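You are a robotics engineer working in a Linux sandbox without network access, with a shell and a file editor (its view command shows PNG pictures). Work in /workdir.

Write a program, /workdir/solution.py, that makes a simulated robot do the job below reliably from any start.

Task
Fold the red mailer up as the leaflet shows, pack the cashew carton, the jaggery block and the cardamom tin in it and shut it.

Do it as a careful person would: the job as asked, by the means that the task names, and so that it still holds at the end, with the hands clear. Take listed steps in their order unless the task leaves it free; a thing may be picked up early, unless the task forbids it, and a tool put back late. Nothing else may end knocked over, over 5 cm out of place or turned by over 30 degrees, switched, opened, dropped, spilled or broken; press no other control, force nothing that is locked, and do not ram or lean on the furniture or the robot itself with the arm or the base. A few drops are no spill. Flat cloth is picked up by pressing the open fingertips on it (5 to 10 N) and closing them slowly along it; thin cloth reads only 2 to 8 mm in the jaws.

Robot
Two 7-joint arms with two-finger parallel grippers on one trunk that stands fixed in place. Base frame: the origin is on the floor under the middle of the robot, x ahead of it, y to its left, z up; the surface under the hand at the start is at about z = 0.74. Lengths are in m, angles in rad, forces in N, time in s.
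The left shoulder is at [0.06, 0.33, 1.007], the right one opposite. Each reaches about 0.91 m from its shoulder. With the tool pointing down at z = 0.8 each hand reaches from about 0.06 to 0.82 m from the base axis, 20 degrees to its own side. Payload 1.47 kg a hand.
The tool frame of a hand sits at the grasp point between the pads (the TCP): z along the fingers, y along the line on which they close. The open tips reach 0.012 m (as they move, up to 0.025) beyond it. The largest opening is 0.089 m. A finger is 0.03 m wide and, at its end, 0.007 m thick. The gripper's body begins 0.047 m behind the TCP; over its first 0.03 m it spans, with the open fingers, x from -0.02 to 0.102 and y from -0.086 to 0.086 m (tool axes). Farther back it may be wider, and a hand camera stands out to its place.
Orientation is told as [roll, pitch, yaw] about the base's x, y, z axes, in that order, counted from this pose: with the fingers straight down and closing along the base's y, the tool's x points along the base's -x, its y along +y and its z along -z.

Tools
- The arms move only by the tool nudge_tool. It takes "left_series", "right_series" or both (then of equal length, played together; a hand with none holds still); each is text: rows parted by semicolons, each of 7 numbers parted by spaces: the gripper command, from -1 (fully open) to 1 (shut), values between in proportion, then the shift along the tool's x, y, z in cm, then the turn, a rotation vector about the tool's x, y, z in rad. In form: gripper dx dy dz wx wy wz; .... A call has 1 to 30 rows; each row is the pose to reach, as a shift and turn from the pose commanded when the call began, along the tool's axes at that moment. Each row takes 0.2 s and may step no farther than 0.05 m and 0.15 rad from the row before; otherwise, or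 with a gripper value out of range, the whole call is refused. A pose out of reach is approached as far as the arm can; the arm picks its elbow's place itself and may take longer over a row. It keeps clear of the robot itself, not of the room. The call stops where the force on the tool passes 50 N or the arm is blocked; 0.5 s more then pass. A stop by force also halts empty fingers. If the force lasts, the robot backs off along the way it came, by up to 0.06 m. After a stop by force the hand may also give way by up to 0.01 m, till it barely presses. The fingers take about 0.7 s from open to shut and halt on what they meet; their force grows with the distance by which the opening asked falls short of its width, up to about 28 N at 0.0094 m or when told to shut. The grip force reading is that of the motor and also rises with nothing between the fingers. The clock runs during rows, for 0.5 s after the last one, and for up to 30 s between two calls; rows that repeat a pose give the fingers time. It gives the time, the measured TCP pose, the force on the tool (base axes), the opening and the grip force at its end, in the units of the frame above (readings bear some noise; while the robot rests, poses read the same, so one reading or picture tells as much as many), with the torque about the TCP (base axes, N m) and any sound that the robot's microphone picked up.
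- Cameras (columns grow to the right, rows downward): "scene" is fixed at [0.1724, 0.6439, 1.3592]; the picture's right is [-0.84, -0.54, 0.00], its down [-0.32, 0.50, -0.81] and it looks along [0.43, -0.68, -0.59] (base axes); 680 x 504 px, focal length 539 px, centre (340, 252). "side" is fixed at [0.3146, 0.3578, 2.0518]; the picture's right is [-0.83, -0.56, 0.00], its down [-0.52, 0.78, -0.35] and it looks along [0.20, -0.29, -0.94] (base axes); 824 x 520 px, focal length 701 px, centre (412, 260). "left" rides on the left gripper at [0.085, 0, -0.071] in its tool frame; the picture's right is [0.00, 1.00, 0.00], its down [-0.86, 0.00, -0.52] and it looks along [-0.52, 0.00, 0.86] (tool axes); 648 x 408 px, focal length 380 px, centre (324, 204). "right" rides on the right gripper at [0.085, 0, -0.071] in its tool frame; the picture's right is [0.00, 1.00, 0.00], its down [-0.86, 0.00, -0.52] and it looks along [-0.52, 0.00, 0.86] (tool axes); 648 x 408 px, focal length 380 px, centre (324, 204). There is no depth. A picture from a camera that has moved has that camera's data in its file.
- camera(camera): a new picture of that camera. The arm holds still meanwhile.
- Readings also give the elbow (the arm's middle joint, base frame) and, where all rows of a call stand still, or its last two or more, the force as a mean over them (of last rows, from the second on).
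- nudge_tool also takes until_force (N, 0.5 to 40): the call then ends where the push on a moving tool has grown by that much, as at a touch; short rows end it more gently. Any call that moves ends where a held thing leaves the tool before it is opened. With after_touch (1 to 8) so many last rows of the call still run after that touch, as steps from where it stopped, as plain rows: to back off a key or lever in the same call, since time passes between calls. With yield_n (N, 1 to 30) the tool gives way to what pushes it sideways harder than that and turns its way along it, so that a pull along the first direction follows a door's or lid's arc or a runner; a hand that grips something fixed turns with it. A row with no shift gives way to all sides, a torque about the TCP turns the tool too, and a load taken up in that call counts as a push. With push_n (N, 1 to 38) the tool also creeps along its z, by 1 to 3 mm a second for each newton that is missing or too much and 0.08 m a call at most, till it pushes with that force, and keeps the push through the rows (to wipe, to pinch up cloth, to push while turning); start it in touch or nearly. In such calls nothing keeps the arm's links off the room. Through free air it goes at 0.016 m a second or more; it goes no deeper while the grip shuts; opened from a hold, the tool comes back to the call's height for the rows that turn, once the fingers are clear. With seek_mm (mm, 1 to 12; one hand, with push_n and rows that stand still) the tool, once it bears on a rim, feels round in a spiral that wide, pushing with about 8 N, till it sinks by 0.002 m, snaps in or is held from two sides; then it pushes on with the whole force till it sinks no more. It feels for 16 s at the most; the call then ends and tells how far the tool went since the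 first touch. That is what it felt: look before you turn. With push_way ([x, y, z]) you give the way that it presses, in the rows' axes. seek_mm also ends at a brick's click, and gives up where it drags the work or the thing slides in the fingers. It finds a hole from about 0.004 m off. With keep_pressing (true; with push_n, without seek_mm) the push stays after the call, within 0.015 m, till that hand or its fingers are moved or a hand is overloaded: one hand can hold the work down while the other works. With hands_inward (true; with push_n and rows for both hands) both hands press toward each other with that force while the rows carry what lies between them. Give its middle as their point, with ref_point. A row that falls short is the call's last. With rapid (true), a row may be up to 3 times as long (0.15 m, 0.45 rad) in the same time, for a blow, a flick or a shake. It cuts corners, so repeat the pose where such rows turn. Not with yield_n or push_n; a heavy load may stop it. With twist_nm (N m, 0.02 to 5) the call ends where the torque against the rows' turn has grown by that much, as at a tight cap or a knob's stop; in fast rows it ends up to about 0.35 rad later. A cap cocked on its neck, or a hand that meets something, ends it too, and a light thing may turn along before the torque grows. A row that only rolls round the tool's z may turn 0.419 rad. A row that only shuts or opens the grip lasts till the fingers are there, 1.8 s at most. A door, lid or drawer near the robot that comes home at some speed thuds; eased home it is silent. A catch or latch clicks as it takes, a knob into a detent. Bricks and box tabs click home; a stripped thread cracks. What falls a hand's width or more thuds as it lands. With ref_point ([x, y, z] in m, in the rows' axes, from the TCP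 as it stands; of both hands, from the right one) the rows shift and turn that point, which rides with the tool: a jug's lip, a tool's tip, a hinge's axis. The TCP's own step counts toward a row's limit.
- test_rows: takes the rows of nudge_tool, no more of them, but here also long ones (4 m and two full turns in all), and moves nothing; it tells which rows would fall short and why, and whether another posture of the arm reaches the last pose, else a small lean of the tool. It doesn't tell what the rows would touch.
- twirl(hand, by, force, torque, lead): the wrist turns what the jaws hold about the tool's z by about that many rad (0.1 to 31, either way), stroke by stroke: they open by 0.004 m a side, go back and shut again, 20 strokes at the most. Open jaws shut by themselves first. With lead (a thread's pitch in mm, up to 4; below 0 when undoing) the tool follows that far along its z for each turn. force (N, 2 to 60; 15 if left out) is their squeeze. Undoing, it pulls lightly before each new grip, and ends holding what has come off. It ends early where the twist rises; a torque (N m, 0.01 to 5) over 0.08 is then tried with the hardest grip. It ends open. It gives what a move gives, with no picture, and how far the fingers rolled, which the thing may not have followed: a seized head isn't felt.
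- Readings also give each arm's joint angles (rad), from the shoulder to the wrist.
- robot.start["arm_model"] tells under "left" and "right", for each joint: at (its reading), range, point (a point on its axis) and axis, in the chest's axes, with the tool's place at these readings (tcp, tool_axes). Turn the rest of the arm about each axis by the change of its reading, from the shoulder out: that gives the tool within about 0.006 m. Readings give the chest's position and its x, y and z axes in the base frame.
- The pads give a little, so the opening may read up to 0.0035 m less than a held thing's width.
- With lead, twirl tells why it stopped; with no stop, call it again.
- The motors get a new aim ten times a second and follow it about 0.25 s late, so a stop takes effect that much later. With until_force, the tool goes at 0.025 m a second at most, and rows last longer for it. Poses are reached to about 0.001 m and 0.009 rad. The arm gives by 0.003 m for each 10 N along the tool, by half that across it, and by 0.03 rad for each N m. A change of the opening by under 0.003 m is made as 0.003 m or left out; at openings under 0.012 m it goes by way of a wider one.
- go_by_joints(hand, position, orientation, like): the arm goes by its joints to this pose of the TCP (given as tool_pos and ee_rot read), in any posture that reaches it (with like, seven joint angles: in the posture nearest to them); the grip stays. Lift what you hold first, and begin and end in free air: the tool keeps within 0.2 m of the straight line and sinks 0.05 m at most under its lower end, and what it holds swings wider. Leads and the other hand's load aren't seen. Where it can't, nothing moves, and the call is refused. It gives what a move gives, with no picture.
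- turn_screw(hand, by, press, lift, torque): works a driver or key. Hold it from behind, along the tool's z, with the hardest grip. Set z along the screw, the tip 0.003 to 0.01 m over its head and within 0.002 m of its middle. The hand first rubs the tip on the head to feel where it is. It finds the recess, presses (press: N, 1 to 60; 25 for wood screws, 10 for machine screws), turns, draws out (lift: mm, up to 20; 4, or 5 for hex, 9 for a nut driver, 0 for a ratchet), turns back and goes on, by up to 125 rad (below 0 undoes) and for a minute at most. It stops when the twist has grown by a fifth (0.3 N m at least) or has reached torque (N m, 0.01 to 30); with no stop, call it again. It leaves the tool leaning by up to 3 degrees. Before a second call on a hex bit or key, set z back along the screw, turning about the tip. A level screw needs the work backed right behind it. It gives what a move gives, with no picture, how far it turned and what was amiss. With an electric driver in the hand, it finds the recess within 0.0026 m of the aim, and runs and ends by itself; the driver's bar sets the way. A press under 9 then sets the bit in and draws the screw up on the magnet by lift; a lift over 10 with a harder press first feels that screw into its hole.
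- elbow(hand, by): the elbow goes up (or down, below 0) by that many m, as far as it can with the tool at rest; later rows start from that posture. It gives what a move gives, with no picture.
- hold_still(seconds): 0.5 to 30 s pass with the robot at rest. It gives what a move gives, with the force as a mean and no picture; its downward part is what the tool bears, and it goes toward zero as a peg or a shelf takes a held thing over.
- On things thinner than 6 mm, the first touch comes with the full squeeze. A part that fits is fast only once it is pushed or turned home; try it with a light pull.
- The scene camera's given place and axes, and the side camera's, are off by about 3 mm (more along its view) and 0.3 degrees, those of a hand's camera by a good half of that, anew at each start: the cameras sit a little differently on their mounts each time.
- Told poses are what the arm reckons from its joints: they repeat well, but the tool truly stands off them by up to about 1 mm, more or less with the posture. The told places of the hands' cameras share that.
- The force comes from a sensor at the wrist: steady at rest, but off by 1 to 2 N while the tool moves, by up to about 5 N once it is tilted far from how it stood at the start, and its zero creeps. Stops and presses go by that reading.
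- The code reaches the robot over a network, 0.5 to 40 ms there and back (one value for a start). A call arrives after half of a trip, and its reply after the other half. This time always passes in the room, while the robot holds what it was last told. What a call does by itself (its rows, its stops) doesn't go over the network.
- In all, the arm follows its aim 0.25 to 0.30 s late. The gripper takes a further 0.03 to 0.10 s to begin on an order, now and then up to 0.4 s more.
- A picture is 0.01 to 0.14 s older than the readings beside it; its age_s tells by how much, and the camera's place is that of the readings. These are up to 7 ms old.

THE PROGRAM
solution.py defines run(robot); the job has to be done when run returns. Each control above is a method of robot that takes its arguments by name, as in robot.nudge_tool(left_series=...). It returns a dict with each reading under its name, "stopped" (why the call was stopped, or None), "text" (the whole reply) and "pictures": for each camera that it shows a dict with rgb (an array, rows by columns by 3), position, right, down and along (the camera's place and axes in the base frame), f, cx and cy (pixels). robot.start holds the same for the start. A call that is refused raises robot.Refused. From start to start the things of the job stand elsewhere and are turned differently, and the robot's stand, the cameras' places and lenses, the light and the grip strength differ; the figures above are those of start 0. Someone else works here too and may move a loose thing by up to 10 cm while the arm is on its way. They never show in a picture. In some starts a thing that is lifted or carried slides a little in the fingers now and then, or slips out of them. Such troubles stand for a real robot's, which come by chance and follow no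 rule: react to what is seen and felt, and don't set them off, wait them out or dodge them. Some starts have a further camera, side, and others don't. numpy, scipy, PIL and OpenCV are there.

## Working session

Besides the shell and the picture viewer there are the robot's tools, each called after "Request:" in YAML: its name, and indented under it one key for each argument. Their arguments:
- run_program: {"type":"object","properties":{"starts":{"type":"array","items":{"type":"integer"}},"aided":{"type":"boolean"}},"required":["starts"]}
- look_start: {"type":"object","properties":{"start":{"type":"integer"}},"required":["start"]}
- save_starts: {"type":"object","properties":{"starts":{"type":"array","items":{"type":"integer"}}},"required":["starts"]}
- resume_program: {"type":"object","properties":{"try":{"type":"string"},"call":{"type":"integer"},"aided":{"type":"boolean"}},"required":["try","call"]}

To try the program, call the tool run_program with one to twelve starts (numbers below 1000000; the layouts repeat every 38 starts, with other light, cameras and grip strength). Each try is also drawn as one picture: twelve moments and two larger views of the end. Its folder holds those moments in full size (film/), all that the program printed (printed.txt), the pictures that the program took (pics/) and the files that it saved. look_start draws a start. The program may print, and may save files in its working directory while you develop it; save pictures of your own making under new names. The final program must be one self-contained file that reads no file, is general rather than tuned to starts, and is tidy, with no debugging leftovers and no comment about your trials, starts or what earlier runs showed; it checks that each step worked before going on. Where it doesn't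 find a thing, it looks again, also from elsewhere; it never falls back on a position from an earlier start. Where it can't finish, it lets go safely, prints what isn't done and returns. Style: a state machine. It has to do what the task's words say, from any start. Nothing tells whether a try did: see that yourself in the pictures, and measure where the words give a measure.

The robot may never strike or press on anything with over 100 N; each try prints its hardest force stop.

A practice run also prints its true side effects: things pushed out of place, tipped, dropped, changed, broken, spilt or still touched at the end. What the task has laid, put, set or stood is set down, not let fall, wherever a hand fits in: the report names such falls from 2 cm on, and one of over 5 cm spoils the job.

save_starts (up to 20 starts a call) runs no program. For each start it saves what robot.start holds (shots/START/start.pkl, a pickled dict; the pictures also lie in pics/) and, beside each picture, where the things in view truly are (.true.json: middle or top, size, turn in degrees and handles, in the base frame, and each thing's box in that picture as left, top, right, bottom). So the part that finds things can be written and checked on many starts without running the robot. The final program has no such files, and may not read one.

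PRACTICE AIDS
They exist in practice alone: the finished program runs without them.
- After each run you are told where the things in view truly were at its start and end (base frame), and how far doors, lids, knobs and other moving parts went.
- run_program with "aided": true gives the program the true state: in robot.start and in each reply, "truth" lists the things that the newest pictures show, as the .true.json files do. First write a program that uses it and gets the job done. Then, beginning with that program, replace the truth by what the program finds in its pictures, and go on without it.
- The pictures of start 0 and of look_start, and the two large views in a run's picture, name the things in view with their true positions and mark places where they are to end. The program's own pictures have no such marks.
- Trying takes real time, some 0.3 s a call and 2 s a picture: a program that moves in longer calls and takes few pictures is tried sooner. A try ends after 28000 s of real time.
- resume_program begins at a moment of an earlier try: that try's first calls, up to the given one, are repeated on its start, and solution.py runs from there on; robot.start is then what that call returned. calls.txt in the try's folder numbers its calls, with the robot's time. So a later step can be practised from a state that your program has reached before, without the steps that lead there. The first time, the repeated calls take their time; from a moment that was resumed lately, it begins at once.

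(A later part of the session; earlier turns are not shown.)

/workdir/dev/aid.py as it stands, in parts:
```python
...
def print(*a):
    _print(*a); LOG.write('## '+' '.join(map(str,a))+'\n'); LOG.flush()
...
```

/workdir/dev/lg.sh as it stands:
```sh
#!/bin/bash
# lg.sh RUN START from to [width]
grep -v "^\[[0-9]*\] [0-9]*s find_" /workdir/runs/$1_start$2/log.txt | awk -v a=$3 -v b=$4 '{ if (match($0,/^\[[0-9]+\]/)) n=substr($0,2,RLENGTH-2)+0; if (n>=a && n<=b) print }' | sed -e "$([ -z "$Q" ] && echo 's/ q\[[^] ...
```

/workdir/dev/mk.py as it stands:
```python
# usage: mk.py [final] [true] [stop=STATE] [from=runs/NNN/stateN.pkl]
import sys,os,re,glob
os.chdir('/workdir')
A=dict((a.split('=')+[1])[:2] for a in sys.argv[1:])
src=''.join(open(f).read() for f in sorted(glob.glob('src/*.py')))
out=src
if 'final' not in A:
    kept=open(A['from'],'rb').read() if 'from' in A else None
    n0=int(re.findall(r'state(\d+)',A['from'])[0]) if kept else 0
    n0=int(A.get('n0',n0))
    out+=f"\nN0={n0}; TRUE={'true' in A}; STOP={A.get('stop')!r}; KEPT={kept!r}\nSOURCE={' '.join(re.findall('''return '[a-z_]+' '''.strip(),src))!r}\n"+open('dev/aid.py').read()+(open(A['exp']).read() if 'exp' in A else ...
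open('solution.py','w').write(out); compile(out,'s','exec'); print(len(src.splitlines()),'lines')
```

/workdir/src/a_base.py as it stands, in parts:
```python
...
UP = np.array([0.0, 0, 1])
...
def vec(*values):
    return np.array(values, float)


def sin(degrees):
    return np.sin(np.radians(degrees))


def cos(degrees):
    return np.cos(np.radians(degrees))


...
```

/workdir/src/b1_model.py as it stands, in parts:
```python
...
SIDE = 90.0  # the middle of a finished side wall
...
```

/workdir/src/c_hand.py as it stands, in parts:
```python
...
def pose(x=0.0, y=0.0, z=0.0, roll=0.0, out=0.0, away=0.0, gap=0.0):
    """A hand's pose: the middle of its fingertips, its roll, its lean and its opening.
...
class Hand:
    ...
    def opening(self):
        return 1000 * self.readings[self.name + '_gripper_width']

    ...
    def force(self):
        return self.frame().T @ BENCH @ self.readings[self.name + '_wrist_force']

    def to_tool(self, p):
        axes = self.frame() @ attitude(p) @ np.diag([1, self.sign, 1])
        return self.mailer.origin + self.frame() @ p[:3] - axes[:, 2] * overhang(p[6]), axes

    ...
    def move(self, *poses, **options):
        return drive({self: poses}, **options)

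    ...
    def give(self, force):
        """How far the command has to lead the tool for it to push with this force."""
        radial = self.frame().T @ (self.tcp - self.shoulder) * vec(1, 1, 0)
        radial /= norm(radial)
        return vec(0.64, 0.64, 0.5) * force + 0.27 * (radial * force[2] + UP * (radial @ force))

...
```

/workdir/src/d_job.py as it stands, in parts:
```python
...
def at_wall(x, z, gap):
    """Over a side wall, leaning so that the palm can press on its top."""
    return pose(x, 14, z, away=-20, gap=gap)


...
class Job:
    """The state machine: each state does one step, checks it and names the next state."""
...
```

Request:
run_program:
  starts: [4,9,34,24]
  aided: true

```text
start 4: the program ran to its end; ended at 507 s after 279 calls; force stops 1, the hardest at 50 N; side effects: none; picture: runs/049_start4/film.png
truly, at the start (base frame, m): red mailer middle [0.604, 0.241, 0.741], turned -49.0 degrees; cashew carton middle [0.692, -0.076, 0.758], turned 73.0 degrees; red mailer inside top [0.607, 0.243, 0.743], turned -49.0 degrees; jaggery block middle [0.784, -0.1, 0.758], turned 80.0 degrees; cardamom tin middle [0.6, -0.052, 0.758], turned 76.0 degrees; red mailer left front ear middle [0.459, 0.269, 0.741], turned to -0.0 degrees (shut 90.0, open 0.0); red mailer front wall middle [0.534, 0.18, 0.741], turned to 0.0 degrees (shut 90.0, open 0.0); red mailer left outer wall middle [0.521, 0.337, 0.741], turned to -0.0 degrees (shut 90.0, open 0.0); red mailer left wall top middle [0.496, 0.365, 0.741], turned to 0.0 degrees (shut 90.0, open 0.0); red mailer left inner wall middle [0.472, 0.393, 0.741], turned to 0.0 degrees (shut 90.0, open 0.0); goods board middle [0.692, -0.076, 0.744], turned 76.0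 degrees; red mailer right front ear middle [0.611, 0.093, 0.741], turned to -0.0 degrees (shut 90.0, open 0.0); red mailer left back ear middle [0.597, 0.389, 0.741], turned to 0.0 degrees (shut 90.0, open 0.0); red mailer back wall middle [0.675, 0.302, 0.741], turned to -0.0 degrees (shut 90.0, open 0.0); red mailer right outer wall middle [0.687, 0.144, 0.741], turned to -0.0 degrees (shut 90.0, open 0.0); red mailer right wall top middle [0.712, 0.116, 0.741], turned to 0.0 degrees (shut 90.0, open 0.0)
truly, at the end (base frame, m): red mailer middle [0.56, 0.232, 0.801], turned -23.0 degrees; cashew carton middle [0.692, -0.076, 0.758], turned 73.0 degrees; red mailer inside top [0.56, 0.233, 0.797], turned -23.0 degrees; jaggery block middle [0.784, -0.1, 0.758], turned 80.0 degrees; cardamom tin middle [0.6, -0.052, 0.758], turned 76.0 degrees; red mailer right front ear middle [0.655, 0.226, 0.833], turned to 89.5 degrees (shut 90.0, open 0.0); red mailer right outer wall middle [0.659, 0.226, 0.801], turned to 89.7 degrees (shut 90.0, open 0.0); red mailer right inner wall middle [0.653, 0.231, 0.801], turned to 100.1 degrees (shut 90.0, open 0.0); red mailer front wall middle [0.573, 0.263, 0.859], turned to 90.6 degrees (shut 90.0, open 0.0); red mailer right wall top middle [0.67, 0.259, 0.8], turned to 79.2 degrees (shut 90.0, open 0.0); red mailer left wall top middle [0.457, 0.338, 0.8], turned to 38.4 degrees (shut 90.0, open 0.0); red mailer left outer wall middle [0.465, 0.302, 0.801], turned to 51.4 degrees (shut 90.0, open 0.0); red mailer left front ear middle [0.489, 0.298, 0.833], turned to 87.8 degrees (shut 90.0, open 0.0); red mailer left inner wall middle [0.492, 0.335, 0.8], turned to 75.8 degrees (shut 90.0, open 0.0); red mailer left back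 ear middle [0.489, 0.298, 0.768], turned to 87.0 degrees (shut 90.0, open 0.0); red mailer back wall middle [0.573, 0.263, 0.742], turned to 90.2 degrees (shut 90.0, open 0.0)
truly, parts that move: red mailer left front ear turns from 90 (shut) to 0 (open) degrees: -0 at the start, -2.4 to 152.9 on the way, 87.8 at the end; red mailer front wall turns from 90 (shut) to 0 (open) degrees: 0 at the start, 0 to 135.5 on the way, 90.6 at the end; red mailer left outer wall turns from 90 (shut) to 0 (open) degrees: -0 at the start, -0 to 90.5 on the way, 51.4 at the end; red mailer left wall top turns from 90 (shut) to 0 (open) degrees: 0 at the start, -3 to 71.7 on the way, 38.4 at the end; red mailer left inner wall turns from 90 (shut) to 0 (open) degrees: 0 at the start, 0 to 140.7 on the way, 75.8 at the end; red mailer right front ear turns from 90 (shut) to 0 (open) degrees: -0 at the start, -2.4 to 152.7 on the way, 89.5 at the end; red mailer left back ear turns from 90 (shut) to 0 (open) degrees: 0 at the start, -6.7 to 147.7 on the way, 87 at the end; red mailer back wall turns from 90 (shut) to 0 (open) degrees: -0 at the start, -0 to 90.2 on the way, 90.2 at the end
>> survey [0] 0s
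>> raise_front [6] 2s
>> square_up [34] 50s
>> raise_back [40] 64s
>> fold_left_ears [87] 151s
>> fold_right_ears [108] 194s
>> raise_right_wall [127] 238s
>> close_right_wall [148] 273s
>> slide_over [197] 374s
>> raise_left_wall [206] 387s
raise_left_wall: a move was stopped: stopped in row 1 (left hand): the force on the tool passed its limit at 50 N (the readings are from after the stop); the commanded pose is now the measured one
>> raise_left_wall [249] 454s
raise_left_wall: the right hand cannot get there
letting go: the right hand cannot get there
>> raise_left_wall [268] 486s
raise_left_wall: the right hand cannot get there
letting go: the right hand cannot get there
Not done: the mailer is not folded, packed or shut
end F=91 B=90 lfe=88 lbe=87 lO=51 lT=38 lI=76 rfe=90 rO=90 rT=79 lW=1 L=0 rbe=90 K=-0 rI=100 rW=1

start 9: the program ran to its end; ended at 916 s after 532 calls; force stops 0; side effects: none; picture: runs/049_start9/film.png
truly, at the start (base frame, m): red mailer middle [0.394, 0.206, 0.741], turned -105.0 degrees; cashew carton middle [0.575, -0.175, 0.758], turned -96.0 degrees; red mailer inside top [0.398, 0.205, 0.743], turned -105.0 degrees; jaggery block middle [0.48, -0.17, 0.758], turned -89.0 degrees; cardamom tin middle [0.67, -0.181, 0.758], turned -93.0 degrees; goods board middle [0.575, -0.175, 0.744], turned -93.0 degrees; red mailer back wall middle [0.484, 0.183, 0.741], turned to -0.0 degrees (shut 90.0, open 0.0); red mailer right outer wall middle [0.362, 0.083, 0.741], turned to -0.0 degrees (shut 90.0, open 0.0); red mailer front wall middle [0.304, 0.229, 0.741], turned to 0.0 degrees (shut 90.0, open 0.0); red mailer right back ear middle [0.453, 0.071, 0.741], turned to 0.0 degrees (shut 90.0, open 0.0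); red mailer left back ear middle [0.512, 0.296, 0.741], turned to 0.0 degrees (shut 90.0, open 0.0); red mailer left outer wall middle [0.426, 0.33, 0.741], turned to -0.0 degrees (shut 90.0, open 0.0); red mailer lid middle [0.572, 0.16, 0.741], turned to -0.0 degrees (shut 90.0, open 0.0); red mailer right inner wall middle [0.343, 0.011, 0.741], turned to 0.0 degrees (shut 90.0, open 0.0); red mailer right wall top middle [0.352, 0.047, 0.741], turned to 0.0 degrees (shut 90.0, open 0.0); red mailer right front ear middle [0.276, 0.117, 0.741], turned to -0.0 degrees (shut 90.0, open 0.0)
truly, at the end (base frame, m): red mailer middle [0.579, 0.137, 0.741], turned -83.0 degrees; red mailer inside top [0.583, 0.138, 0.743], turned -83.0 degrees; jaggery block middle [0.551, 0.098, 0.753], turned -83.0 degrees; red mailer right wall top middle [0.591, 0.048, 0.81], turned to 83.0 degrees (shut 90.0, open 0.0); red mailer right lid wing middle [0.584, 0.055, 0.808], turned to 88.7 degrees (shut 90.0, open 0.0); red mailer left wall top middle [0.568, 0.227, 0.81], turned to 84.0 degrees (shut 90.0, open 0.0); red mailer left lid wing middle [0.563, 0.219, 0.808], turned to 88.7 degrees (shut 90.0, open 0.0); goods board middle [0.576, -0.174, 0.744], turned -94.0 degrees; red mailer right outer wall middle [0.591, 0.045, 0.776], turned to 89.6 degrees (shut 90.0, open 0.0); red mailer right inner wall middle [0.59, 0.052, 0.777], turned to 96.4 degrees (shut 90.0, open 0.0); red mailer left outer wall middle [0.567, 0.23, 0.776], turned to 89.6 degrees (shut 90.0, open 0.0); red mailer left inner wall middle [0.568, 0.223, 0.777], turned to 95.3 degrees (shut 90.0, open 0.0); red mailer tuck flap middle [0.504, 0.128, 0.838], turned to 50.8 degrees (shut 90.0, open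 0.0); red mailer lid middle [0.584, 0.138, 0.831], turned to 66.7 degrees (shut 90.0, open 0.0); red mailer front wall middle [0.521, 0.13, 0.775], turned to 91.1 degrees (shut 90.0, open 0.0); red mailer back wall middle [0.637, 0.145, 0.776], turned to 91.1 degrees (shut 90.0, open 0.0)
truly, parts that move: red mailer back wall turns from 90 (shut) to 0 (open) degrees: -0 at the start, -0 to 91.1 on the way, 91.1 at the end; red mailer right outer wall turns from 90 (shut) to 0 (open) degrees: -0 at the start, -0.1 to 90.5 on the way, 89.6 at the end; red mailer front wall turns from 90 (shut) to 0 (open) degrees: 0 at the start, 0 to 137.8 on the way, 91.1 at the end; red mailer right back ear turns from 90 (shut) to 0 (open) degrees: 0 at the start, -6.8 to 148.7 on the way, 89.5 at the end; red mailer left back ear turns from 90 (shut) to 0 (open) degrees: 0 at the start, -6.8 to 151 on the way, 89.5 at the end; red mailer left outer wall turns from 90 (shut) to 0 (open) degrees: -0 at the start, -0 to 90.5 on the way, 89.6 at the end; red mailer lid turns from 90 (shut) to 0 (open) degrees: -0 at the start, -5.6 to 86.9 on the way, 66.7 at the end; red mailer right inner wall turns from 90 (shut) to 0 (open) degrees: 0 at the start, 0 to 140.6 on the way, 96.4 at the end
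>> survey [0] 0s
>> raise_front [6] 3s
>> square_up [34] 51s
>> raise_back [40] 65s
>> fold_left_ears [87] 154s
>> fold_right_ears [107] 196s
>> raise_right_wall [126] 240s
>> close_right_wall [147] 275s
>> slide_over [185] 375s
>> raise_left_wall [194] 389s
>> pack [234] 454s
>> pack [255] 495s
pack: what the hand held slipped out
>> pack [280] 526s
pack: the jaggery block is not between the fingers
>> pack [307] 561s
pack: the jaggery block is not between the fingers
>> pack [332] 595s
pack: the jaggery block is not between the fingers
>> pack [357] 629s
pack: the jaggery block is not between the fingers
>> pack [382] 663s
pack: the jaggery block is not between the fingers
>> pack [407] 697s
>> pack [428] 727s
>> pack [446] 752s
>> fold_lid [446] 752s
>> shut_lid [466] 811s
shut_lid: the lid is not down
>> shut_lid [490] 845s
shut_lid: the lid is not down
>> shut_lid [515] 884s
shut_lid: the lid is not down
Not done: the mailer is not shut
end F=91 B=91 lfe=90 lbe=90 lO=90 lT=84 rfe=90 rbe=90 rO=90 rT=83 L=67 rI=96 rW=89 lI=95 lW=89 K=51

start 34: the program ran to its end; ended at 613 s after 336 calls; force stops 0; side effects: none; picture: runs/049_start34/film.png
truly, at the start (base frame, m): red mailer middle [0.477, 0.179, 0.741], turned -17.0 degrees; cashew carton middle [0.581, -0.226, 0.758], turned 168.0 degrees; red mailer inside top [0.478, 0.183, 0.743], turned -17.0 degrees; jaggery block middle [0.595, -0.132, 0.758], turned 175.0 degrees; cardamom tin middle [0.567, -0.32, 0.758], turned 171.0 degrees; red mailer front wall middle [0.449, 0.09, 0.741], turned to 0.0 degrees (shut 90.0, open 0.0); red mailer left outer wall middle [0.355, 0.217, 0.741], turned to -0.0 degrees (shut 90.0, open 0.0); red mailer left front ear middle [0.338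, 0.126, 0.741], turned to -0.0 degrees (shut 90.0, open 0.0); red mailer back wall middle [0.505, 0.268, 0.741], turned to -0.0 degrees (shut 90.0, open 0.0); red mailer left wall top middle [0.32, 0.228, 0.741], turned to -0.0 degrees (shut 90.0, open 0.0); red mailer left back ear middle [0.393, 0.301, 0.741], turned to 0.0 degrees (shut 90.0, open 0.0); red mailer left inner wall middle [0.285, 0.239, 0.741], turned to -0.0 degrees (shut 90.0, open 0.0); red mailer right outer wall middle [0.598, 0.14, 0.741], turned to -0.0 degrees (shut 90.0, open 0.0); red mailer right front ear middle [0.56, 0.056, 0.741], turned to -0.0 degrees (shut 90.0, open 0.0); goods board middle [0.581, -0.226, 0.744], turned 171.0 degrees; red mailer right back ear middle [0.615, 0.231, 0.741], turned to 0.0 degrees (shut 90.0, open 0.0)
truly, at the end (base frame, m): red mailer middle [0.543, 0.153, 0.741], turned -86.0 degrees; cashew carton middle [0.53, 0.188, 0.753], turned -177.0 degrees; jaggery block middle [0.512, 0.118, 0.753], turned -176.0 degrees; cardamom tin middle [0.568, 0.122, 0.753], turned 173.0 degrees; red mailer left lid wing middle [0.547, 0.239, 0.852], turned to 82.7 degrees (shut 90.0, open 0.0); red mailer left wall top middle [0.536, 0.243, 0.81], turned to 80.2 degrees (shut 90.0, open 0.0); red mailer right wall top middle [0.549, 0.063, 0.81], turned to 83.4 degrees (shut 90.0, open 0.0); red mailer left outer wall middle [0.536, 0.247, 0.776], turned to 89.7 degrees (shut 90.0, open 0.0); red mailer left inner wall middle [0.536, 0.24, 0.777], turned to 99.1 degrees (shut 90.0, open 0.0); red mailer right inner wall middle [0.549, 0.067, 0.777], turned to 96.0 degrees (shut 90.0, open 0.0); goods board middle [0.581, -0.21, 0.744], turned 172.0 degrees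; red mailer tuck flap middle [0.54, 0.153, 0.942], turned to 1.3 degrees (shut 90.0, open 0.0); red mailer lid middle [0.577, 0.156, 0.862], turned to 23.0 degrees (shut 90.0, open 0.0); red mailer front wall middle [0.484, 0.149, 0.775], turned to 90.5 degrees (shut 90.0, open 0.0); red mailer back wall middle [0.601, 0.158, 0.776], turned to 91.1 degrees (shut 90.0, open 0.0); blue napkin middle [0.692, 0.569, 0.754], its own corners [[0.714, 0.6, 0.741], [0.767, 0.548, 0.742], [0.74, 0.517, 0.749], [0.6, 0.652, 0.741]], 33% lying open
truly, parts that move: red mailer front wall turns from 90 (shut) to 0 (open) degrees: 0 at the start, 0 to 138 on the way, 90.5 at the end; red mailer left outer wall turns from 90 (shut) to 0 (open) degrees: -0 at the start, -0 to 90.4 on the way, 89.7 at the end; red mailer left front ear turns from 90 (shut) to 0 (open) degrees: -0 at the start, -6.4 to 152.8 on the way, 89.5 at the end; red mailer back wall turns from 90 (shut) to 0 (open) degrees: -0 at the start, -0 to 91.1 on the way, 91.1 at the end; red mailer left wall top turns from 90 (shut) to 0 (open) degrees: -0 at the start, -2.8 to 80.7 on the way, 80.2 at the end; red mailer left back ear turns from 90 (shut) to 0 (open) degrees: 0 at the start, -8.6 to 149.7 on the way, 89.5 at the end; red mailer left inner wall turns from 90 (shut) to 0 (open) degrees: -0 at the start, -0 to 140.6 on the way, 99.1 at the end; red mailer right outer wall turns from 90 (shut) to 0 (open) degrees: -0 at the start, -0.1 to 90.4 on the way, 89.6 at the end
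>> survey [0] 0s
>> raise_front [6] 3s
>> square_up [34] 52s
>> raise_back [40] 65s
>> fold_left_ears [87] 155s
>> fold_right_ears [107] 196s
>> raise_right_wall [126] 241s
>> close_right_wall [147] 275s
>> slide_over [172] 332s
>> raise_left_wall [181] 345s
>> pack [218] 406s
>> pack [237] 437s
>> pack [255] 462s
>> pack [273] 488s
>> fold_lid [273] 488s
fold_lid: the left hand cannot get there
letting go: the left hand cannot get there
>> fold_lid [300] 545s
fold_lid: a wing is not between the fingers
>> fold_lid [322] 583s
fold_lid: a wing is not between the fingers
Not done: the mailer is not shut
end F=89 B=91 L=23 lfe=90 lbe=90 lO=90 lT=80 lI=99 lW=83 rO=90 rfe=90 rbe=90 rT=83 K=1 rI=96 rW=83

start 24: the program ran to its end; ended at 676 s after 375 calls; force stops 0; side effects: none; picture: runs/049_start24/film.png
truly, at the start (base frame, m): red mailer middle [0.433, 0.244, 0.741], turned -116.0 degrees; cashew carton middle [0.565, -0.194, 0.758], turned 65.0 degrees; red mailer inside top [0.436, 0.242, 0.743], turned -116.0 degrees; jaggery block middle [0.653, -0.229, 0.758], turned 72.0 degrees; cardamom tin middle [0.477, -0.158, 0.758], turned 68.0 degrees; red mailer right outer wall middle [0.377, 0.129, 0.741], turned to -0.0 degrees (shut 90.0, open 0.0); red mailer back wall middle [0.516, 0.203, 0.741], turned to -0.0 degrees (shut 90.0, open 0.0); goods board middle [0.565, -0.194, 0.744], turned 68.0 degrees; red mailer right back ear middle [0.464, 0.099, 0.741], turned to 0.0 degrees (shut 90.0, open 0.0); red mailer front wall middle [0.349, 0.285, 0.741], turned to 0.0 degrees (shut 90.0, open 0.0); red mailer right wall top middle [0.36, 0.096, 0.741], turned to 0.0 degrees (shut 90.0, open 0.0); red mailer right front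 ear middle [0.299, 0.18, 0.741], turned to -0.0 degrees (shut 90.0, open 0.0); red mailer right inner wall middle [0.344, 0.063, 0.741], turned to 0.0 degrees (shut 90.0, open 0.0); red mailer left outer wall middle [0.488, 0.358, 0.741], turned to -0.0 degrees (shut 90.0, open 0.0); red mailer lid middle [0.598, 0.163, 0.741], turned to -0.0 degrees (shut 90.0, open 0.0); red mailer left back ear middle [0.566, 0.308, 0.741], turned to 0.0 degrees (shut 90.0, open 0.0)
truly, at the end (base frame, m): red mailer middle [0.567, 0.158, 0.741], turned -83.0 degrees; red mailer inside top [0.571, 0.158, 0.743], turned -83.0 degrees; jaggery block middle [0.538, 0.119, 0.753], turned 96.0 degrees; red mailer right wall top middle [0.577, 0.068, 0.81], turned to 84.0 degrees (shut 90.0, open 0.0); red mailer left wall top middle [0.557, 0.248, 0.81], turned to 84.1 degrees (shut 90.0, open 0.0); red mailer right lid wing middle [0.571, 0.075, 0.808], turned to 88.7 degrees (shut 90.0, open 0.0); red mailer left lid wing middle [0.552, 0.239, 0.808], turned to 88.7 degrees (shut 90.0, open 0.0); red mailer right outer wall middle [0.578, 0.065, 0.776], turned to 89.6 degrees (shut 90.0, open 0.0); red mailer right inner wall middle [0.577, 0.072, 0.777], turned to 95.4 degrees (shut 90.0, open 0.0); red mailer left outer wall middle [0.556, 0.251, 0.776], turned to 89.6 degrees (shut 90.0, open 0.0); red mailer left inner wall middle [0.557, 0.244, 0.777], turned to 95.3 degrees (shut 90.0, open 0.0); goods board middle [0.565, -0.194, 0.744], turned 68.0 degrees; red mailer tuck flap middle [0.493, 0.15, 0.836], turned to 55.6 degrees (shut 90.0, open 0.0); red mailer lid middle [0.571, 0.159, 0.831], turned to 66.7 degrees (shut 90.0, open 0.0); red mailer front wall middle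 [0.509, 0.151, 0.775], turned to 91.1 degrees (shut 90.0, open 0.0); red mailer back wall middle [0.625, 0.165, 0.776], turned to 91.1 degrees (shut 90.0, open 0.0)
truly, parts that move: red mailer right outer wall turns from 90 (shut) to 0 (open) degrees: -0 at the start, -0 to 90.5 on the way, 89.6 at the end; red mailer back wall turns from 90 (shut) to 0 (open) degrees: -0 at the start, -0 to 91.1 on the way, 91.1 at the end; red mailer right back ear turns from 90 (shut) to 0 (open) degrees: 0 at the start, -0.1 to 147.2 on the way, 89.5 at the end; red mailer front wall turns from 90 (shut) to 0 (open) degrees: 0 at the start, 0 to 139.1 on the way, 91.1 at the end; red mailer right wall top turns from 90 (shut) to 0 (open) degrees: 0 at the start, -2.7 to 86.9 on the way, 84 at the end; red mailer right front ear turns from 90 (shut) to 0 (open) degrees: -0 at the start, -8.5 to 152.7 on the way, 89.5 at the end; red mailer right inner wall turns from 90 (shut) to 0 (open) degrees: 0 at the start, 0 to 138.2 on the way, 95.4 at the end; red mailer left outer wall turns from 90 (shut) to 0 (open) degrees: -0 at the start, -0 to 90.5 on the way, 89.6 at the end
>> survey [0] 0s
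>> raise_front [6] 3s
>> square_up [34] 52s
>> raise_back [40] 67s
>> fold_left_ears [98] 173s
>> fold_right_ears [118] 216s
>> raise_right_wall [137] 259s
>> close_right_wall [158] 295s
>> slide_over [190] 353s
>> raise_left_wall [199] 366s
>> pack [232] 421s
>> pack [253] 464s
>> pack [271] 491s
>> pack [289] 516s
>> fold_lid [289] 516s
>> shut_lid [309] 570s
shut_lid: the lid is not down
>> shut_lid [333] 606s
shut_lid: the lid is not down
>> shut_lid [358] 645s
shut_lid: the lid is not down
Not done: the mailer is not shut
end F=91 B=91 lfe=90 lbe=90 lO=90 rfe=90 rbe=90 rO=90 rT=84 rI=95 L=67 rW=89 lT=84 lI=95 lW=89 K=56
```

```bash
cd /workdir && dev/lg.sh 049 4 165 250 170 | grep "press_tabs\|##\|roll_wall\|let_go" | sed 's/press_tabs<roll_wall//'; for s in 9 34 24; do grep -c press_tabs runs/049_start$s/log.txt; done
```

```text
[165] 318s roll_wall<close_right_wall r[91.5 14. 16.3][0 0 -20] F[1.1 -2. 7.1] w9.2 m[1 0 0] rT=57 rI=123
[166] 319s  r[91.5 14. 16.1][0 0 -20] F[0.9 -1.8 15.] w9.2 m[1 0 0]
[167] 320s  r[91.5 14. 16.][0 0 -20] F[2. -2.3 24.5] w9.2 m[1 0 0]
[168] 322s  r[90.4 13.2 13.8][0 1 -19] F[-1.5 1.2 23.4] w13.2 m[1 0 0] rT=69 rI=108
[169] 323s  r[90.3 12.8 13.2][0 1 -19] F[-1.6 2.2 31.6] w12.8 m[1 0 0]
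[170] 324s  r[90.8 12.9 13.2][0 1 -19] F[-1.2 1. 31.4] w11.2 m[1 0 0]
[171] 326s  r[91.6 12.7 13.3][0 0 -19] F[1.3 -2.1 11.] w9.2 m[1 -1 0] rI=110
[172] 328s  r[91.5 12.7 13.3][0 0 -19] F[0.2 0.5 32.5] w9.6 m[1 -1 0]
[173] 330s  r[91.6 12.7 13.3][0 0 -19] F[2. -1.8 11.1] w9.2 m[1 -1 0]
[174] 332s  r[91.4 12.5 13.2][0 0 -19] F[0.3 0.1 32.2] w9.6 m[1 -1 0]
[175] 334s  r[90.6 12.4 13.1][0 1 -19] F[1.1 -0.6 30.3] w13.2 m[1 -1 0] rI=108
[176] 336s  r[91.1 12.5 13.1][0 1 -19] F[1. -0.9 30.5] w10.8 m[1 -1 0]
[177] 338s  r[91.8 12.3 13.1][0 0 -19] F[2.2 -1.9 10.7] w9.2 m[1 -1 0]
[178] 340s  r[91.8 12.3 13.1][0 0 -19] F[1.4 0.4 32.2] w9.6 m[1 -1 0] rI=110
[179] 342s  r[91.8 12.3 13.1][0 0 -19] F[2.4 -2.2 10.6] w9.2 m[1 -1 0]
[180] 344s  r[91.8 12.3 13.1][0 0 -19] F[0.8 0.3 32.1] w9.6 m[1 -1 0]
[181] 346s  r[90.5 12.4 13.3][0 1 -19] F[0.5 -1.3 31.2] w13.2 m[1 -2 0] rI=108
[182] 347s  r[91.2 12.3 13.3][0 1 -19] F[2.6 -1.7 31.7] w10.8 m[1 -2 0]
[183] 349s  r[91.9 12.3 13.3][0 0 -19] F[2.1 -2.7 10.5] w9.2 m[1 -2 0] rI=110
[184] 351s  r[91.8 12.3 13.3][0 0 -19] F[0.3 0.1 30.4] w9.6 m[1 -2 0]
[185] 354s  r[91.9 12.3 13.3][0 0 -19] F[2.6 -2.8 10.7] w9.2 m[1 -2 0]
[186] 356s  r[91.8 12.3 13.3][0 0 -19] F[2.4 -1.2 33.4] w9.6 m[1 -2 0]
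[187] 357s  r[90.7 12.5 13.1][0 1 -19] F[3.6 -1.7 31.9] w13.2 m[1 -2 0]
[188] 358s  r[91.8 12.5 13.][0 0 -19] F[1.7 0. 29.5] w9.2 m[1 -2 0] rT=73 rI=108
[189] 360s  r[91.8 12.5 13.][0 0 -19] F[2.1 -2.4 10.2] w9.2 m[1 -2 0]
[190] 362s  r[91.8 12.5 13.][0 0 -19] F[1.5 -0.2 32.1] w9.2 m[1 -2 0]
[191] 364s  r[91.8 12.5 13.][0 0 -19] F[1.9 -2.2 10.2] w9.2 m[1 -2 0]
[192] 366s  r[91.8 12.5 13.][0 0 -19] F[1.9 -0.4 31.7] w9.6 m[1 -2 0]
[193] 369s roll_wall<close_right_wall r[91.5 14.5 16.9][0 0 -20] F[-0.2 0.1 -0.2] w12.8 !!heard: click, click m[1 -2 0] rT=82 rI=98
[194] 371s roll_wall<close_right_wall r[75.9 -6.8 100.4][0 0 -20] F[0. -0.5 -0.2] w70.8 m[1 -1 0]
## >> slide_over [197] 374s
## >> raise_left_wall [206] 387s
[224] 420s roll_wall<raise_left_wall l[79.6 13.1 62.1][0 0 -20] F[-0.8 -0.1 0.9] w69.2 lO=90 lT=11 lI=102
[225] 422s roll_wall<raise_left_wall l[79.2 13.1 19.7][0 0 -20] F[-2.1 -0.9 2.] w39.2 m[-1 0 0] lI=141
[226] 423s roll_wall<raise_left_wall l[79.4 12.6 18.][0 -1 -19] F[-2.8 -3.2 11.] w32.4 m[-1 0 0] lT=17 lI=138
[227] 425s roll_wall<raise_left_wall l[84.1 12.8 17.4][0 0 -19] F[-3.5 -1.6 9.1] w23.2 m[-1 0 0] lT=34 lI=131
[228] 426s roll_wall<raise_left_wall l[89.1 13.3 16.9][0 0 -20] F[-4.5 -1.4 5.7] w13.2 lT=50 lI=126
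[229] 427s roll_wall<raise_left_wall l[90.9 13.4 16.5][0 0 -20] F[-1.3 -1.8 7.] w9.2 lT=57 lI=122
[230] 429s  l[90.7 13.6 16.1][0 0 -20] F[-0.4 -4.6 31.4] w9.2
[231] 430s  l[90.4 13.6 15.7][0 0 -20] F[-0.1 -4. 29.1] w9.2 lT=60 lI=120
[232] 431s  l[89.7 13.4 13.8][0 0 -19] F[-0.1 -0.4 28.2] w13.2 lT=70 lI=108
[233] 432s  l[89.6 13.2 13.7][0 0 -19] F[-0.1 0.7 28.9] w13.2
[234] 434s  l[90.2 13.2 13.6][-1 0 -19] F[-2. 2.1 32.4] w9.2 m[0 0 -1]
[235] 434s  l[90.9 13.2 13.4][0 0 -19] F[-1.1 -0.3 -0.3] w9.2 !!stopped in row 1 (left hand): the force on the tool passed its limit at 50 N (the read
## raise_left_wall: a move was stopped: stopped in row 1 (left hand): the force on the tool passed its limit at 50 N (the readings are from after the stop); the commanded
[236] 436s release<let_go r[90.8 -13.7 80.][0 0 -5] F[-0.5 0.3 -0.4] w29.6 m[0 -1 -1]
[237] 437s let_go r[89.9 -12.7 150.4][0 0 -5] F[-1.1 0.3 -0.4] w29.6 m[-1 -1 -1]
[238] 439s let_go r[225.2 -40.3 150.][0 0 -5] F[-0.9 -0.6 0.] w29.6 m[0 -1 -1]
[239] 440s release<let_go l[91. -1.5 56.][-1 0 -19] F[-0.6 -1.2 -0.7] w29.6 m[-15 -10 1] tilt10 lT=53 lI=105
[240] 442s let_go l[91.2 -1.6 150.][-1 0 -19] F[-0.5 -1.1 -1.] w30.0 m[-31 -11 -1] tilt30 lT=50 rO=78
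[241] 443s let_go l[224.6 -40.9 148.7][-1 0 -19] F[-0.6 -0.6 -0.9] w30.0 m[-165 -50 -1] tilt30
## >> raise_left_wall [249] 454s
26
10
13
```

```bash
cd /workdir && grep -E "^ *(232|233|234|235)\b" runs/049_start4/calls.txt | cut -c1-700; dev/lg.sh 049 4 235 235 600; for s in 9 34 24; do dev/lg.sh 049 $s 150 260 150 | grep "press_tabs\|click" | sed 's/press_tabs<roll_wall//; s/m\[[^]]*\]//; s/\[[-0-9 ]*\] F/ F/'; echo; done
```

```text
232 431.4 s nudge_tool
233 432.4 s nudge_tool
234 433.5 s nudge_tool
235 434.2 s nudge_tool
[235] 434s press_tabs<roll_wall l[90.9 13.2 13.4][0 0 -19] F[-1.1 -0.3 -0.3] w9.2 !!stopped in row 1 (left hand): the force on the tool passed its limit at 50 N (the readings are from after the stop); the commanded pose is now the measured one m[0 0 -1]
## raise_left_wall: a move was stopped: stopped in row 1 (left hand): the force on the tool passed its limit at 50 N (the readings are from after the stop); the commanded pose is now the measured one
[165] 343s  r[89.7 12.9 16.8] F[2.1 -1.2 19.5] w9.2
[166] 344s  r[89.8 12.8 16.7] F[2.6 -1.7 25.3] w9.2
[167] 345s  r[87.9 12.1 14.4] F[1.3 -0.5 25.1] w13.2 rT=67 rI=110
[168] 346s  r[87.7 11.9 14.] F[-0. -0.2 29.8] w13.2
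[169] 348s  r[89.5 11.4 13.7] F[3.1 0.8 32.9] w9.2 rT=70
[170] 350s  r[89.6 11.4 13.7] F[0.5 -0.6 11.1] w9.2
[171] 352s  r[89.6 11.4 13.7] F[1.8 -0.4 30.6] w9.2
[172] 353s  r[89.6 11.4 13.8] F[-2.7 2. 7.2] w9.2
[173] 355s  r[89.3 11.5 13.8] F[2.3 1.3 33.2] w9.2
[174] 356s  r[88.3 11.9 13.3] F[1.6 0.1 30.4] w13.2
[175] 357s  r[89.3 11.8 13.2] F[2. 2.2 30.3] w9.6 rT=73 rI=107
[176] 359s  r[89.4 11.7 13.1] F[1.1 -0.8 11.1] w9.2
[177] 361s  r[89.4 11.8 13.1] F[1.4 1.3 31.1] w9.6  rT=75 rI=105
[178] 363s  r[89.5 11.9 13.1] F[-0.4 0.7 9.3] w9.2
[179] 365s  r[89.4 12. 12.8] F[2.4 0.7 32.7] w9.6 rT=79 rI=102
[180] 368s  r[87.4 11.7 12.3] F[0. 0.6 27.7] w13.2 !!heard: click, click rT=86 rI=94
[218] 435s  l[90.5 15. 16.2] F[0. -3.2 24.9] w9.2
[219] 436s  l[90.5 15.2 16.2] F[1.1 -2.1 27.6] w9.2 lT=60
[220] 438s  l[88.8 14.2 14.1] F[-0.3 3.8 36.1] w13.5 lT=69 lI=108
[221] 439s  l[88.6 14. 13.9] F[0.3 6.4 36.3] w13.5
[222] 440s  l[90.2 14.1 14.1] F[0.6 -0.2 27.1] w9.2
[223] 441s  l[90.4 13.9 14.1] F[0.2 0.1 11.2] w9.2
[224] 443s  l[90.1 14. 13.9] F[1.4 2.3 33.3] w9.6  lT=72
[225] 444s  l[90.4 13.9 13.9] F[0.3 -0.2 10.4] w9.2
[226] 445s  l[90.1 13.9 13.7] F[0.5 1.6 29.3] w9.2 
[227] 447s  l[89.1 13.9 12.6] F[-0.6 0.4 26.3] w13.2 !!heard: click, click lT=85 lI=95

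[165] 322s  r[91.3 11.9 16.3] F[3.1 -1.1 17.6] w9.2  rI=120
[166] 324s  r[91.2 11.9 16.1] F[4.1 -0.8 26.3] w9.2 
[167] 325s  r[89.9 11.1 12.5] F[-0.6 1.8 21.4] w13.3 !!heard: click, click  rT=86 rI=94
[205] 390s  l[89.8 13.8 16.2] F[3.8 -1.5 26.8] w9.2 lI=120
[206] 391s  l[89.6 14.3 15.8] F[4.1 -1.8 29.8] w9.2 lT=61
[207] 392s  l[88.4 13.1 13.5] F[2.3 1.2 23.8] w13.3 lT=69 lI=108
[208] 394s  l[87.9 12.9 13.2] F[4.4 0.5 31.7] w13.3
[209] 395s  l[89.6 12.9 12.9] F[3.4 1.3 31.3] w9.5  lT=75 lI=105
[210] 396s  l[90.1 12.3 13.] F[2.8 -0.5 9.5] w9.5 lT=79 lI=101
[211] 398s  l[90. 12.5 12.5] F[3.7 4. 26.3] w9.5 !!heard: click, click 

[176] 330s  r[90. 13.3 16.3] F[1.8 0.6 16.] w9.3
[177] 331s  r[90. 13.3 16.2] F[3.7 -0. 26.4] w9.3
[178] 332s  r[89.2 12.5 13.6] F[-0.2 2.7 24.5] w13.2 rT=70 rI=108
[179] 333s  r[88.9 12.2 13.3] F[-0.3 3.5 31.1] w13.2 F=85
[180] 334s  r[89.4 12. 13.1] F[0.8 1.7 31.3] w10.8
[181] 336s  r[90.5 11.8 13.1] F[0.5 0.5 8.7] w9.6
[182] 339s  r[90.4 11.8 13.1] F[1.7 2.4 31.8] w9.6
[183] 341s  r[90.5 11.9 13.1] F[1.1 -0.3 10.] w9.3
[184] 343s  r[90.4 12. 13.1] F[2.2 2.4 31.3] w9.6 rT=73
[185] 345s  r[88.7 11.9 11.7] F[-0.8 3.8 28.5] w13.2 !!heard: click, click rT=87 rI=94
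[223] 412s  l[89.9 14.2 16.3] F[2.4 -2.8 28.9] w9.3 
[224] 414s  l[89.7 14.2 16.1] F[1.1 -1.4 24.3] w9.3  lT=60 lI=120
[225] 414s  l[89.3 13.1 12.4] F[-0.9 0.9 23.8] w13.2 !!heard: click, click  lT=85 lI=95
```

```bash
cd /workdir && cat > dev/x2.py <<'EOF'

def close_right_wall(self):
    hand=self.right; spy=hand.robot; hand.pinching=True; hand.clicks=0
    hand.tcp,hand.axes=hand.to_tool(at_wall(95.3-10.5/2,15,0)); hand.gap=0
    def say(t):
        A=spy.A; O,T,I=A['right wall'],A['right top'],A['right inner']
        x=93.3+68*cos(O)+6.8*cos(O+T); z=1.35+68*sin(O)+6.8*sin(O+T)
        print(f"{t}: O{O:.1f} T{T:.1f} I{I:.1f} foot {x+66.9*cos(O+T+I):.2f},{z+66.9*sin(O+T+I):.2f} w{hand.opening():.1f} g{hand.readings['right_grasp_force']} F{np.round(hand.force())} c{hand.clicks} t{spy.now:.1f}")
    for lead,gap in SEQ:
        hand.move(*[at_wall(SIDE, 15, gap) + pose(*hand.give(-lead * UP) * vec(0.7, 0.6, 1))] * 2, step=3); say((lead,gap))
        if hand.clicks>=2: break
    return 'done'
SEQ=[(15,0),(28,0),(28,4),(28,7.5),(28,10.6),(28,10),(28,9.5),(28,9),(28,8.5),(28,8),(28,7),(12,13),(12,10),(12,9),(12,8),(28,8),(28,13)]
Job.close_right_wall=close_right_wall
EOF
python3 dev/mk.py true from=runs/049_start4/state148.pkl n0=165 exp=dev/x2.py
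```

```text
988 lines
```

Request:
resume_program:
  try: "049_start4"
  call: 165
  aided: true

```text
start 4: the program ran to its end; ended at 342 s after 18 calls; force stops 0; side effects: parcel left front ear is still touched; parcel left back ear is still touched; parcel right roll is still touched; parcel right inner is still touched; parcel left dust is still touched; picture: runs/050_start4/film.png
truly, at the start (base frame, m): red mailer middle [0.604, 0.241, 0.741], turned -49.0 degrees; cashew carton middle [0.692, -0.076, 0.758], turned 73.0 degrees; red mailer inside top [0.607, 0.243, 0.743], turned -49.0 degrees; jaggery block middle [0.784, -0.1, 0.758], turned 80.0 degrees; cardamom tin middle [0.6, -0.052, 0.758], turned 76.0 degrees; red mailer left front ear middle [0.459, 0.269, 0.741], turned to -0.0 degrees (shut 90.0, open 0.0); red mailer front wall middle [0.534, 0.18, 0.741], turned to 0.0 degrees (shut 90.0, open 0.0); red mailer left outer wall middle [0.521, 0.337, 0.741], turned to -0.0 degrees (shut 90.0, open 0.0); red mailer left wall top middle [0.496, 0.365, 0.741], turned to 0.0 degrees (shut 90.0, open 0.0); red mailer left inner wall middle [0.472, 0.393, 0.741], turned to 0.0 degrees (shut 90.0, open 0.0); goods board middle [0.692, -0.076, 0.744], turned 76.0 degrees; red mailer right front ear middle [0.611, 0.093, 0.741], turned to -0.0 degrees (shut 90.0, open 0.0); red mailer left back ear middle [0.597, 0.389, 0.741], turned to 0.0 degrees (shut 90.0, open 0.0); red mailer back wall middle [0.675, 0.302, 0.741], turned to -0.0 degrees (shut 90.0, open 0.0); red mailer right outer wall middle [0.687, 0.144, 0.741], turned to -0.0 degrees (shut 90.0, open 0.0); red mailer right wall top middle [0.712, 0.116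, 0.741], turned to 0.0 degrees (shut 90.0, open 0.0)
truly, at the end (base frame, m): red mailer middle [0.509, 0.271, 0.741], turned -90.0 degrees; cashew carton middle [0.692, -0.076, 0.758], turned 73.0 degrees; red mailer inside top [0.513, 0.271, 0.743], turned -90.0 degrees; jaggery block middle [0.784, -0.1, 0.758], turned 80.0 degrees; cardamom tin middle [0.6, -0.052, 0.758], turned 76.0 degrees; red mailer right inner wall middle [0.509, 0.186, 0.779], turned to 109.4 degrees (shut 90.0, open 0.0); red mailer right outer wall middle [0.509, 0.178, 0.776], turned to 90.1 degrees (shut 90.0, open 0.0); red mailer right back ear middle [0.543, 0.181, 0.775], turned to 89.7 degrees (shut 90.0, open 0.0); red mailer right wall top middle [0.509, 0.181, 0.811], turned to 67.7 degrees (shut 90.0, open 0.0); red mailer right front ear middle [0.477, 0.181, 0.774], turned to 89.7 degrees (shut 90.0, open 0.0); red mailer left back ear middle [0.543, 0.364, 0.775], turned to 82.1 degrees (shut 90.0, open 0.0); red mailer left front ear middle [0.477, 0.363, 0.774], turned to 85.9 degrees (shut 90.0, open 0.0); red mailer left lid wing middle [0.577, 0.378, 0.867], turned to -0.6 degrees (shut 90.0, open 0.0); red mailer left outer wall middle [0.509, 0.398, 0.742], turned to 0.0 degrees (shut 90.0, open 0.0); red mailer back wall middle [0.569, 0.271, 0.776], turned to 88.6 degrees (shut 90.0, open 0.0); red mailer left wall top middle [0.509, 0.436, 0.742], turned to -0.0 degrees (shut 90.0, open 0.0)
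truly, parts that move: red mailer left front ear turns from 90 (shut) to 0 (open) degrees: -0 at the start, -2.4 to 152.9 on the way, 85.9 at the end; red mailer front wall turns from 90 (shut) to 0 (open) degrees: 0 at the start, 0 to 135.5 on the way, 91.4 at the end; red mailer left outer wall turns from 90 (shut) to 0 (open) degrees: -0 at the start, -0 to -0 on the way, 0 at the end; red mailer left wall top turns from 90 (shut) to 0 (open) degrees: 0 at the start, 0 to 0 on the way, -0 at the end; red mailer left inner wall turns from 90 (shut) to 0 (open) degrees: 0 at the start, 0 to 0 on the way, -0 at the end; red mailer right front ear turns from 90 (shut) to 0 (open) degrees: -0 at the start, -2.4 to 152.7 on the way, 89.7 at the end; red mailer left back ear turns from 90 (shut) to 0 (open) degrees: 0 at the start, -6.7 to 147.7 on the way, 82.1 at the end; red mailer back wall turns from 90 (shut) to 0 (open) degrees: -0 at the start, -0 to 88.6 on the way, 88.6 at the end
>> close_right_wall [165] 318s
(15, 0): O90.4 T58.3 I121.3 foot 87.01,5.98 w9.2 g26.3 F[ 0. -1. 14.] c0 t319.1
(28, 0): O90.4 T59.0 I120.6 foot 86.97,5.91 w9.2 g26.0 F[ 0. -1. 22.] c0 t320.4
(28, 4): O90.4 T59.8 I119.8 foot 86.92,5.83 w9.2 g15.1 F[ 1. -1. 21.] c0 t322.2
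(28, 7.5): O90.4 T60.6 I119.0 foot 86.88,5.75 w9.6 g4.5 F[ 1. -0. 19.] c0 t324.0
(28, 10.6): O90.2 T66.7 I112.0 foot 85.52,5.13 w10.4 g1.2 F[ 1. -1. 17.] c0 t325.9
(28, 10): O90.1 T67.3 I111.5 foot 85.62,5.08 w10.4 g0.9 F[ 1. -1. 17.] c0 t326.8
(28, 9.5): O90.1 T67.9 I110.9 foot 85.59,5.01 w10.4 g1.0 F[ 1. -0. 17.] c0 t327.8
(28, 9): O90.0 T69.0 I110.5 foot 86.37,4.89 w10.0 g2.8 F[ 5. -2. 18.] c0 t330.4
(28, 8.5): O89.9 T69.2 I110.0 foot 86.02,4.88 w10.0 g3.4 F[ 3. -1. 18.] c0 t331.8
(28, 8): O90.0 T69.3 I110.2 foot 86.36,4.86 w10.0 g4.3 F[ 3. -1. 18.] c0 t332.8
(28, 7): O90.0 T69.4 I110.6 foot 86.93,4.84 w9.6 g6.3 F[ 4. -3. 19.] c0 t333.7
(12, 13): O89.9 T69.0 I108.1 foot 83.57,4.99 w12.8 g0.4 F[ 4. -4. 10.] c0 t335.6
(12, 10): O90.0 T68.9 I109.9 foot 85.55,4.91 w10.4 g0.4 F[ 5. -4. 11.] c0 t336.6
(12, 9): O90.0 T69.0 I111.0 foot 86.95,4.89 w9.2 g10.1 F[ 5. -4. 11.] c0 t337.7
(12, 8): O90.0 T68.9 I111.1 foot 86.96,4.90 w9.6 g4.2 F[ 3. -2. 10.] c0 t339.2
(28, 8): O90.0 T68.7 I111.0 foot 86.61,4.92 w9.6 g4.5 F[ 4. -2. 19.] c0 t340.6
(28, 13): O90.1 T67.7 I109.4 foot 83.62,5.10 w13.2 g0.2 F[ 4. -2. 18.] c0 t342.3
The mailer is folded, packed and shut.
end F=92 B=89 lfe=86 lbe=82 lO=0 lT=-0 lI=-0 rfe=90 rO=90 rT=68 lW=-1 L=1 rbe=90 K=-0 rI=109 rW=-0
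```

```bash
cd /workdir && sed -i 's/^SEQ=.*/SEQ=[(15,7.5),(28,7.5),(38,7.5),(46,7.5),(54,7.5),(54,4.4),(54,7.5),(54,8.5),(54,9.5),(54,10.5),(54,7),(20,7),(58,7),(58,0),(58,7)]/' dev/x2.py && python3 dev/mk.py true from=runs/049_start4/state148.pkl n0=165 exp=dev/x2.py
```

```text
988 lines
```

Request:
resume_program:
  try: "049_start4"
  call: 165
  aided: true

```text
start 4: the program ran to its end; ended at 332 s after 11 calls; force stops 0; side effects: parcel left front ear is still touched; parcel left back ear is still touched; parcel right side is still touched; parcel right roll is still touched; parcel right inner is still touched; parcel left dust is still touched; picture: runs/051_start4/film.png
truly, at the start (base frame, m): red mailer middle [0.604, 0.241, 0.741], turned -49.0 degrees; cashew carton middle [0.692, -0.076, 0.758], turned 73.0 degrees; red mailer inside top [0.607, 0.243, 0.743], turned -49.0 degrees; jaggery block middle [0.784, -0.1, 0.758], turned 80.0 degrees; cardamom tin middle [0.6, -0.052, 0.758], turned 76.0 degrees; red mailer left front ear middle [0.459, 0.269, 0.741], turned to -0.0 degrees (shut 90.0, open 0.0); red mailer front wall middle [0.534, 0.18, 0.741], turned to 0.0 degrees (shut 90.0, open 0.0); red mailer left outer wall middle [0.521, 0.337, 0.741], turned to -0.0 degrees (shut 90.0, open 0.0); red mailer left wall top middle [0.496, 0.365, 0.741], turned to 0.0 degrees (shut 90.0, open 0.0); red mailer left inner wall middle [0.472, 0.393, 0.741], turned to 0.0 degrees (shut 90.0, open 0.0); goods board middle [0.692, -0.076, 0.744], turned 76.0 degrees; red mailer right front ear middle [0.611, 0.093, 0.741], turned to -0.0 degrees (shut 90.0, open 0.0); red mailer left back ear middle [0.597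, 0.389, 0.741], turned to 0.0 degrees (shut 90.0, open 0.0); red mailer back wall middle [0.675, 0.302, 0.741], turned to -0.0 degrees (shut 90.0, open 0.0); red mailer right outer wall middle [0.687, 0.144, 0.741], turned to -0.0 degrees (shut 90.0, open 0.0); red mailer right wall top middle [0.712, 0.116, 0.741], turned to 0.0 degrees (shut 90.0, open 0.0)
truly, at the end (base frame, m): red mailer middle [0.509, 0.271, 0.741], turned -90.0 degrees; cashew carton middle [0.692, -0.076, 0.758], turned 73.0 degrees; red mailer inside top [0.513, 0.271, 0.743], turned -90.0 degrees; jaggery block middle [0.784, -0.1, 0.758], turned 80.0 degrees; cardamom tin middle [0.6, -0.052, 0.758], turned 76.0 degrees; red mailer right inner wall middle [0.51, 0.184, 0.777], turned to 99.7 degrees (shut 90.0, open 0.0); red mailer right outer wall middle [0.51, 0.177, 0.776], turned to 89.7 degrees (shut 90.0, open 0.0); red mailer right wall top middle [0.51, 0.181, 0.81], turned to 80.6 degrees (shut 90.0, open 0.0); red mailer right front ear middle [0.478, 0.181, 0.774], turned to 89.5 degrees (shut 90.0, open 0.0); red mailer left back ear middle [0.543, 0.365, 0.775], turned to 82.2 degrees (shut 90.0, open 0.0); red mailer left front ear middle [0.477, 0.363, 0.774], turned to 85.9 degrees (shut 90.0, open 0.0); red mailer left lid wing middle [0.577, 0.378, 0.867], turned to -0.6 degrees (shut 90.0, open 0.0); red mailer left outer wall middle [0.509, 0.398, 0.742], turned to 0.0 degrees (shut 90.0, open 0.0); red mailer back wall middle [0.569, 0.271, 0.776], turned to 88.5 degrees (shut 90.0, open 0.0); red mailer left wall top middle [0.509, 0.436, 0.742], turned to -0.0 degrees (shut 90.0, open 0.0); red mailer front wall middle [0.451, 0.271, 0.775], turned to 91.1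 degrees (shut 90.0, open 0.0)
truly, parts that move: red mailer left front ear turns from 90 (shut) to 0 (open) degrees: -0 at the start, -0 to 86.2 on the way, 85.9 at the end; red mailer front wall turns from 90 (shut) to 0 (open) degrees: 0 at the start, 0 to 91.2 on the way, 91.1 at the end; red mailer left outer wall turns from 90 (shut) to 0 (open) degrees: -0 at the start, -0 to -0 on the way, 0 at the end; red mailer left wall top turns from 90 (shut) to 0 (open) degrees: 0 at the start, 0 to 0 on the way, -0 at the end; red mailer left inner wall turns from 90 (shut) to 0 (open) degrees: 0 at the start, 0 to 0 on the way, 0 at the end; red mailer right front ear turns from 90 (shut) to 0 (open) degrees: -0 at the start, -0 to 90 on the way, 89.5 at the end; red mailer left back ear turns from 90 (shut) to 0 (open) degrees: 0 at the start, 0 to 82.5 on the way, 82.2 at the end; red mailer back wall turns from 90 (shut) to 0 (open) degrees: -0 at the start, -0 to 88.5 on the way, 88.5 at the end
>> close_right_wall [165] 318s
(15, 7.5): O90.4 T58.9 I120.2 foot 86.39,5.92 w9.6 g4.8 F[ 0. -1. 14.] c0 t319.1
(28, 7.5): O90.4 T60.1 I119.3 foot 86.67,5.80 w9.6 g4.3 F[-1. -0. 20.] c0 t320.4
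(38, 7.5): O90.2 T65.2 I114.6 foot 86.88,5.28 w9.6 g5.0 F[-0. -0. 25.] c0 t321.6
(46, 7.5): O90.0 T68.2 I111.7 foot 86.87,4.98 w9.6 g5.4 F[-1.  0. 29.] c0 t322.7
(54, 7.5): O90.0 T69.2 I110.5 foot 86.59,4.87 w9.6 g5.4 F[-1.  2. 33.] c0 t323.8
(54, 4.4): O89.9 T69.7 I110.3 foot 86.93,4.82 w9.6 g14.4 F[-3.  3. 34.] c0 t325.0
(54, 7.5): O89.9 T69.6 I110.0 foot 86.47,4.83 w10.0 g5.6 F[-1.  0. 33.] c0 t326.8
(54, 8.5): O89.9 T70.1 I109.5 foot 86.44,4.78 w10.0 g5.7 F[-1.  0. 33.] c0 t327.7
(54, 9.5): O89.7 T71.6 I107.5 foot 85.81,4.64 w10.4 g2.1 F[-0.  0. 32.] c0 t329.2
(54, 10.5): O89.7 T71.7 I107.3 foot 85.69,4.64 w10.4 g2.2 F[ 0.  0. 32.] c0 t330.1
(54, 7): O89.7 T80.6 I99.7 foot 86.95,3.59 w10.0 g7.7 F[-2.  2. 31.] c2 t331.5
The mailer is folded, packed and shut.
end F=91 B=88 lfe=86 lbe=82 lO=0 lT=-0 lI=-0 rfe=90 rO=90 rT=81 lW=-1 L=1 rbe=85 K=-0 rI=100 rW=-0
```

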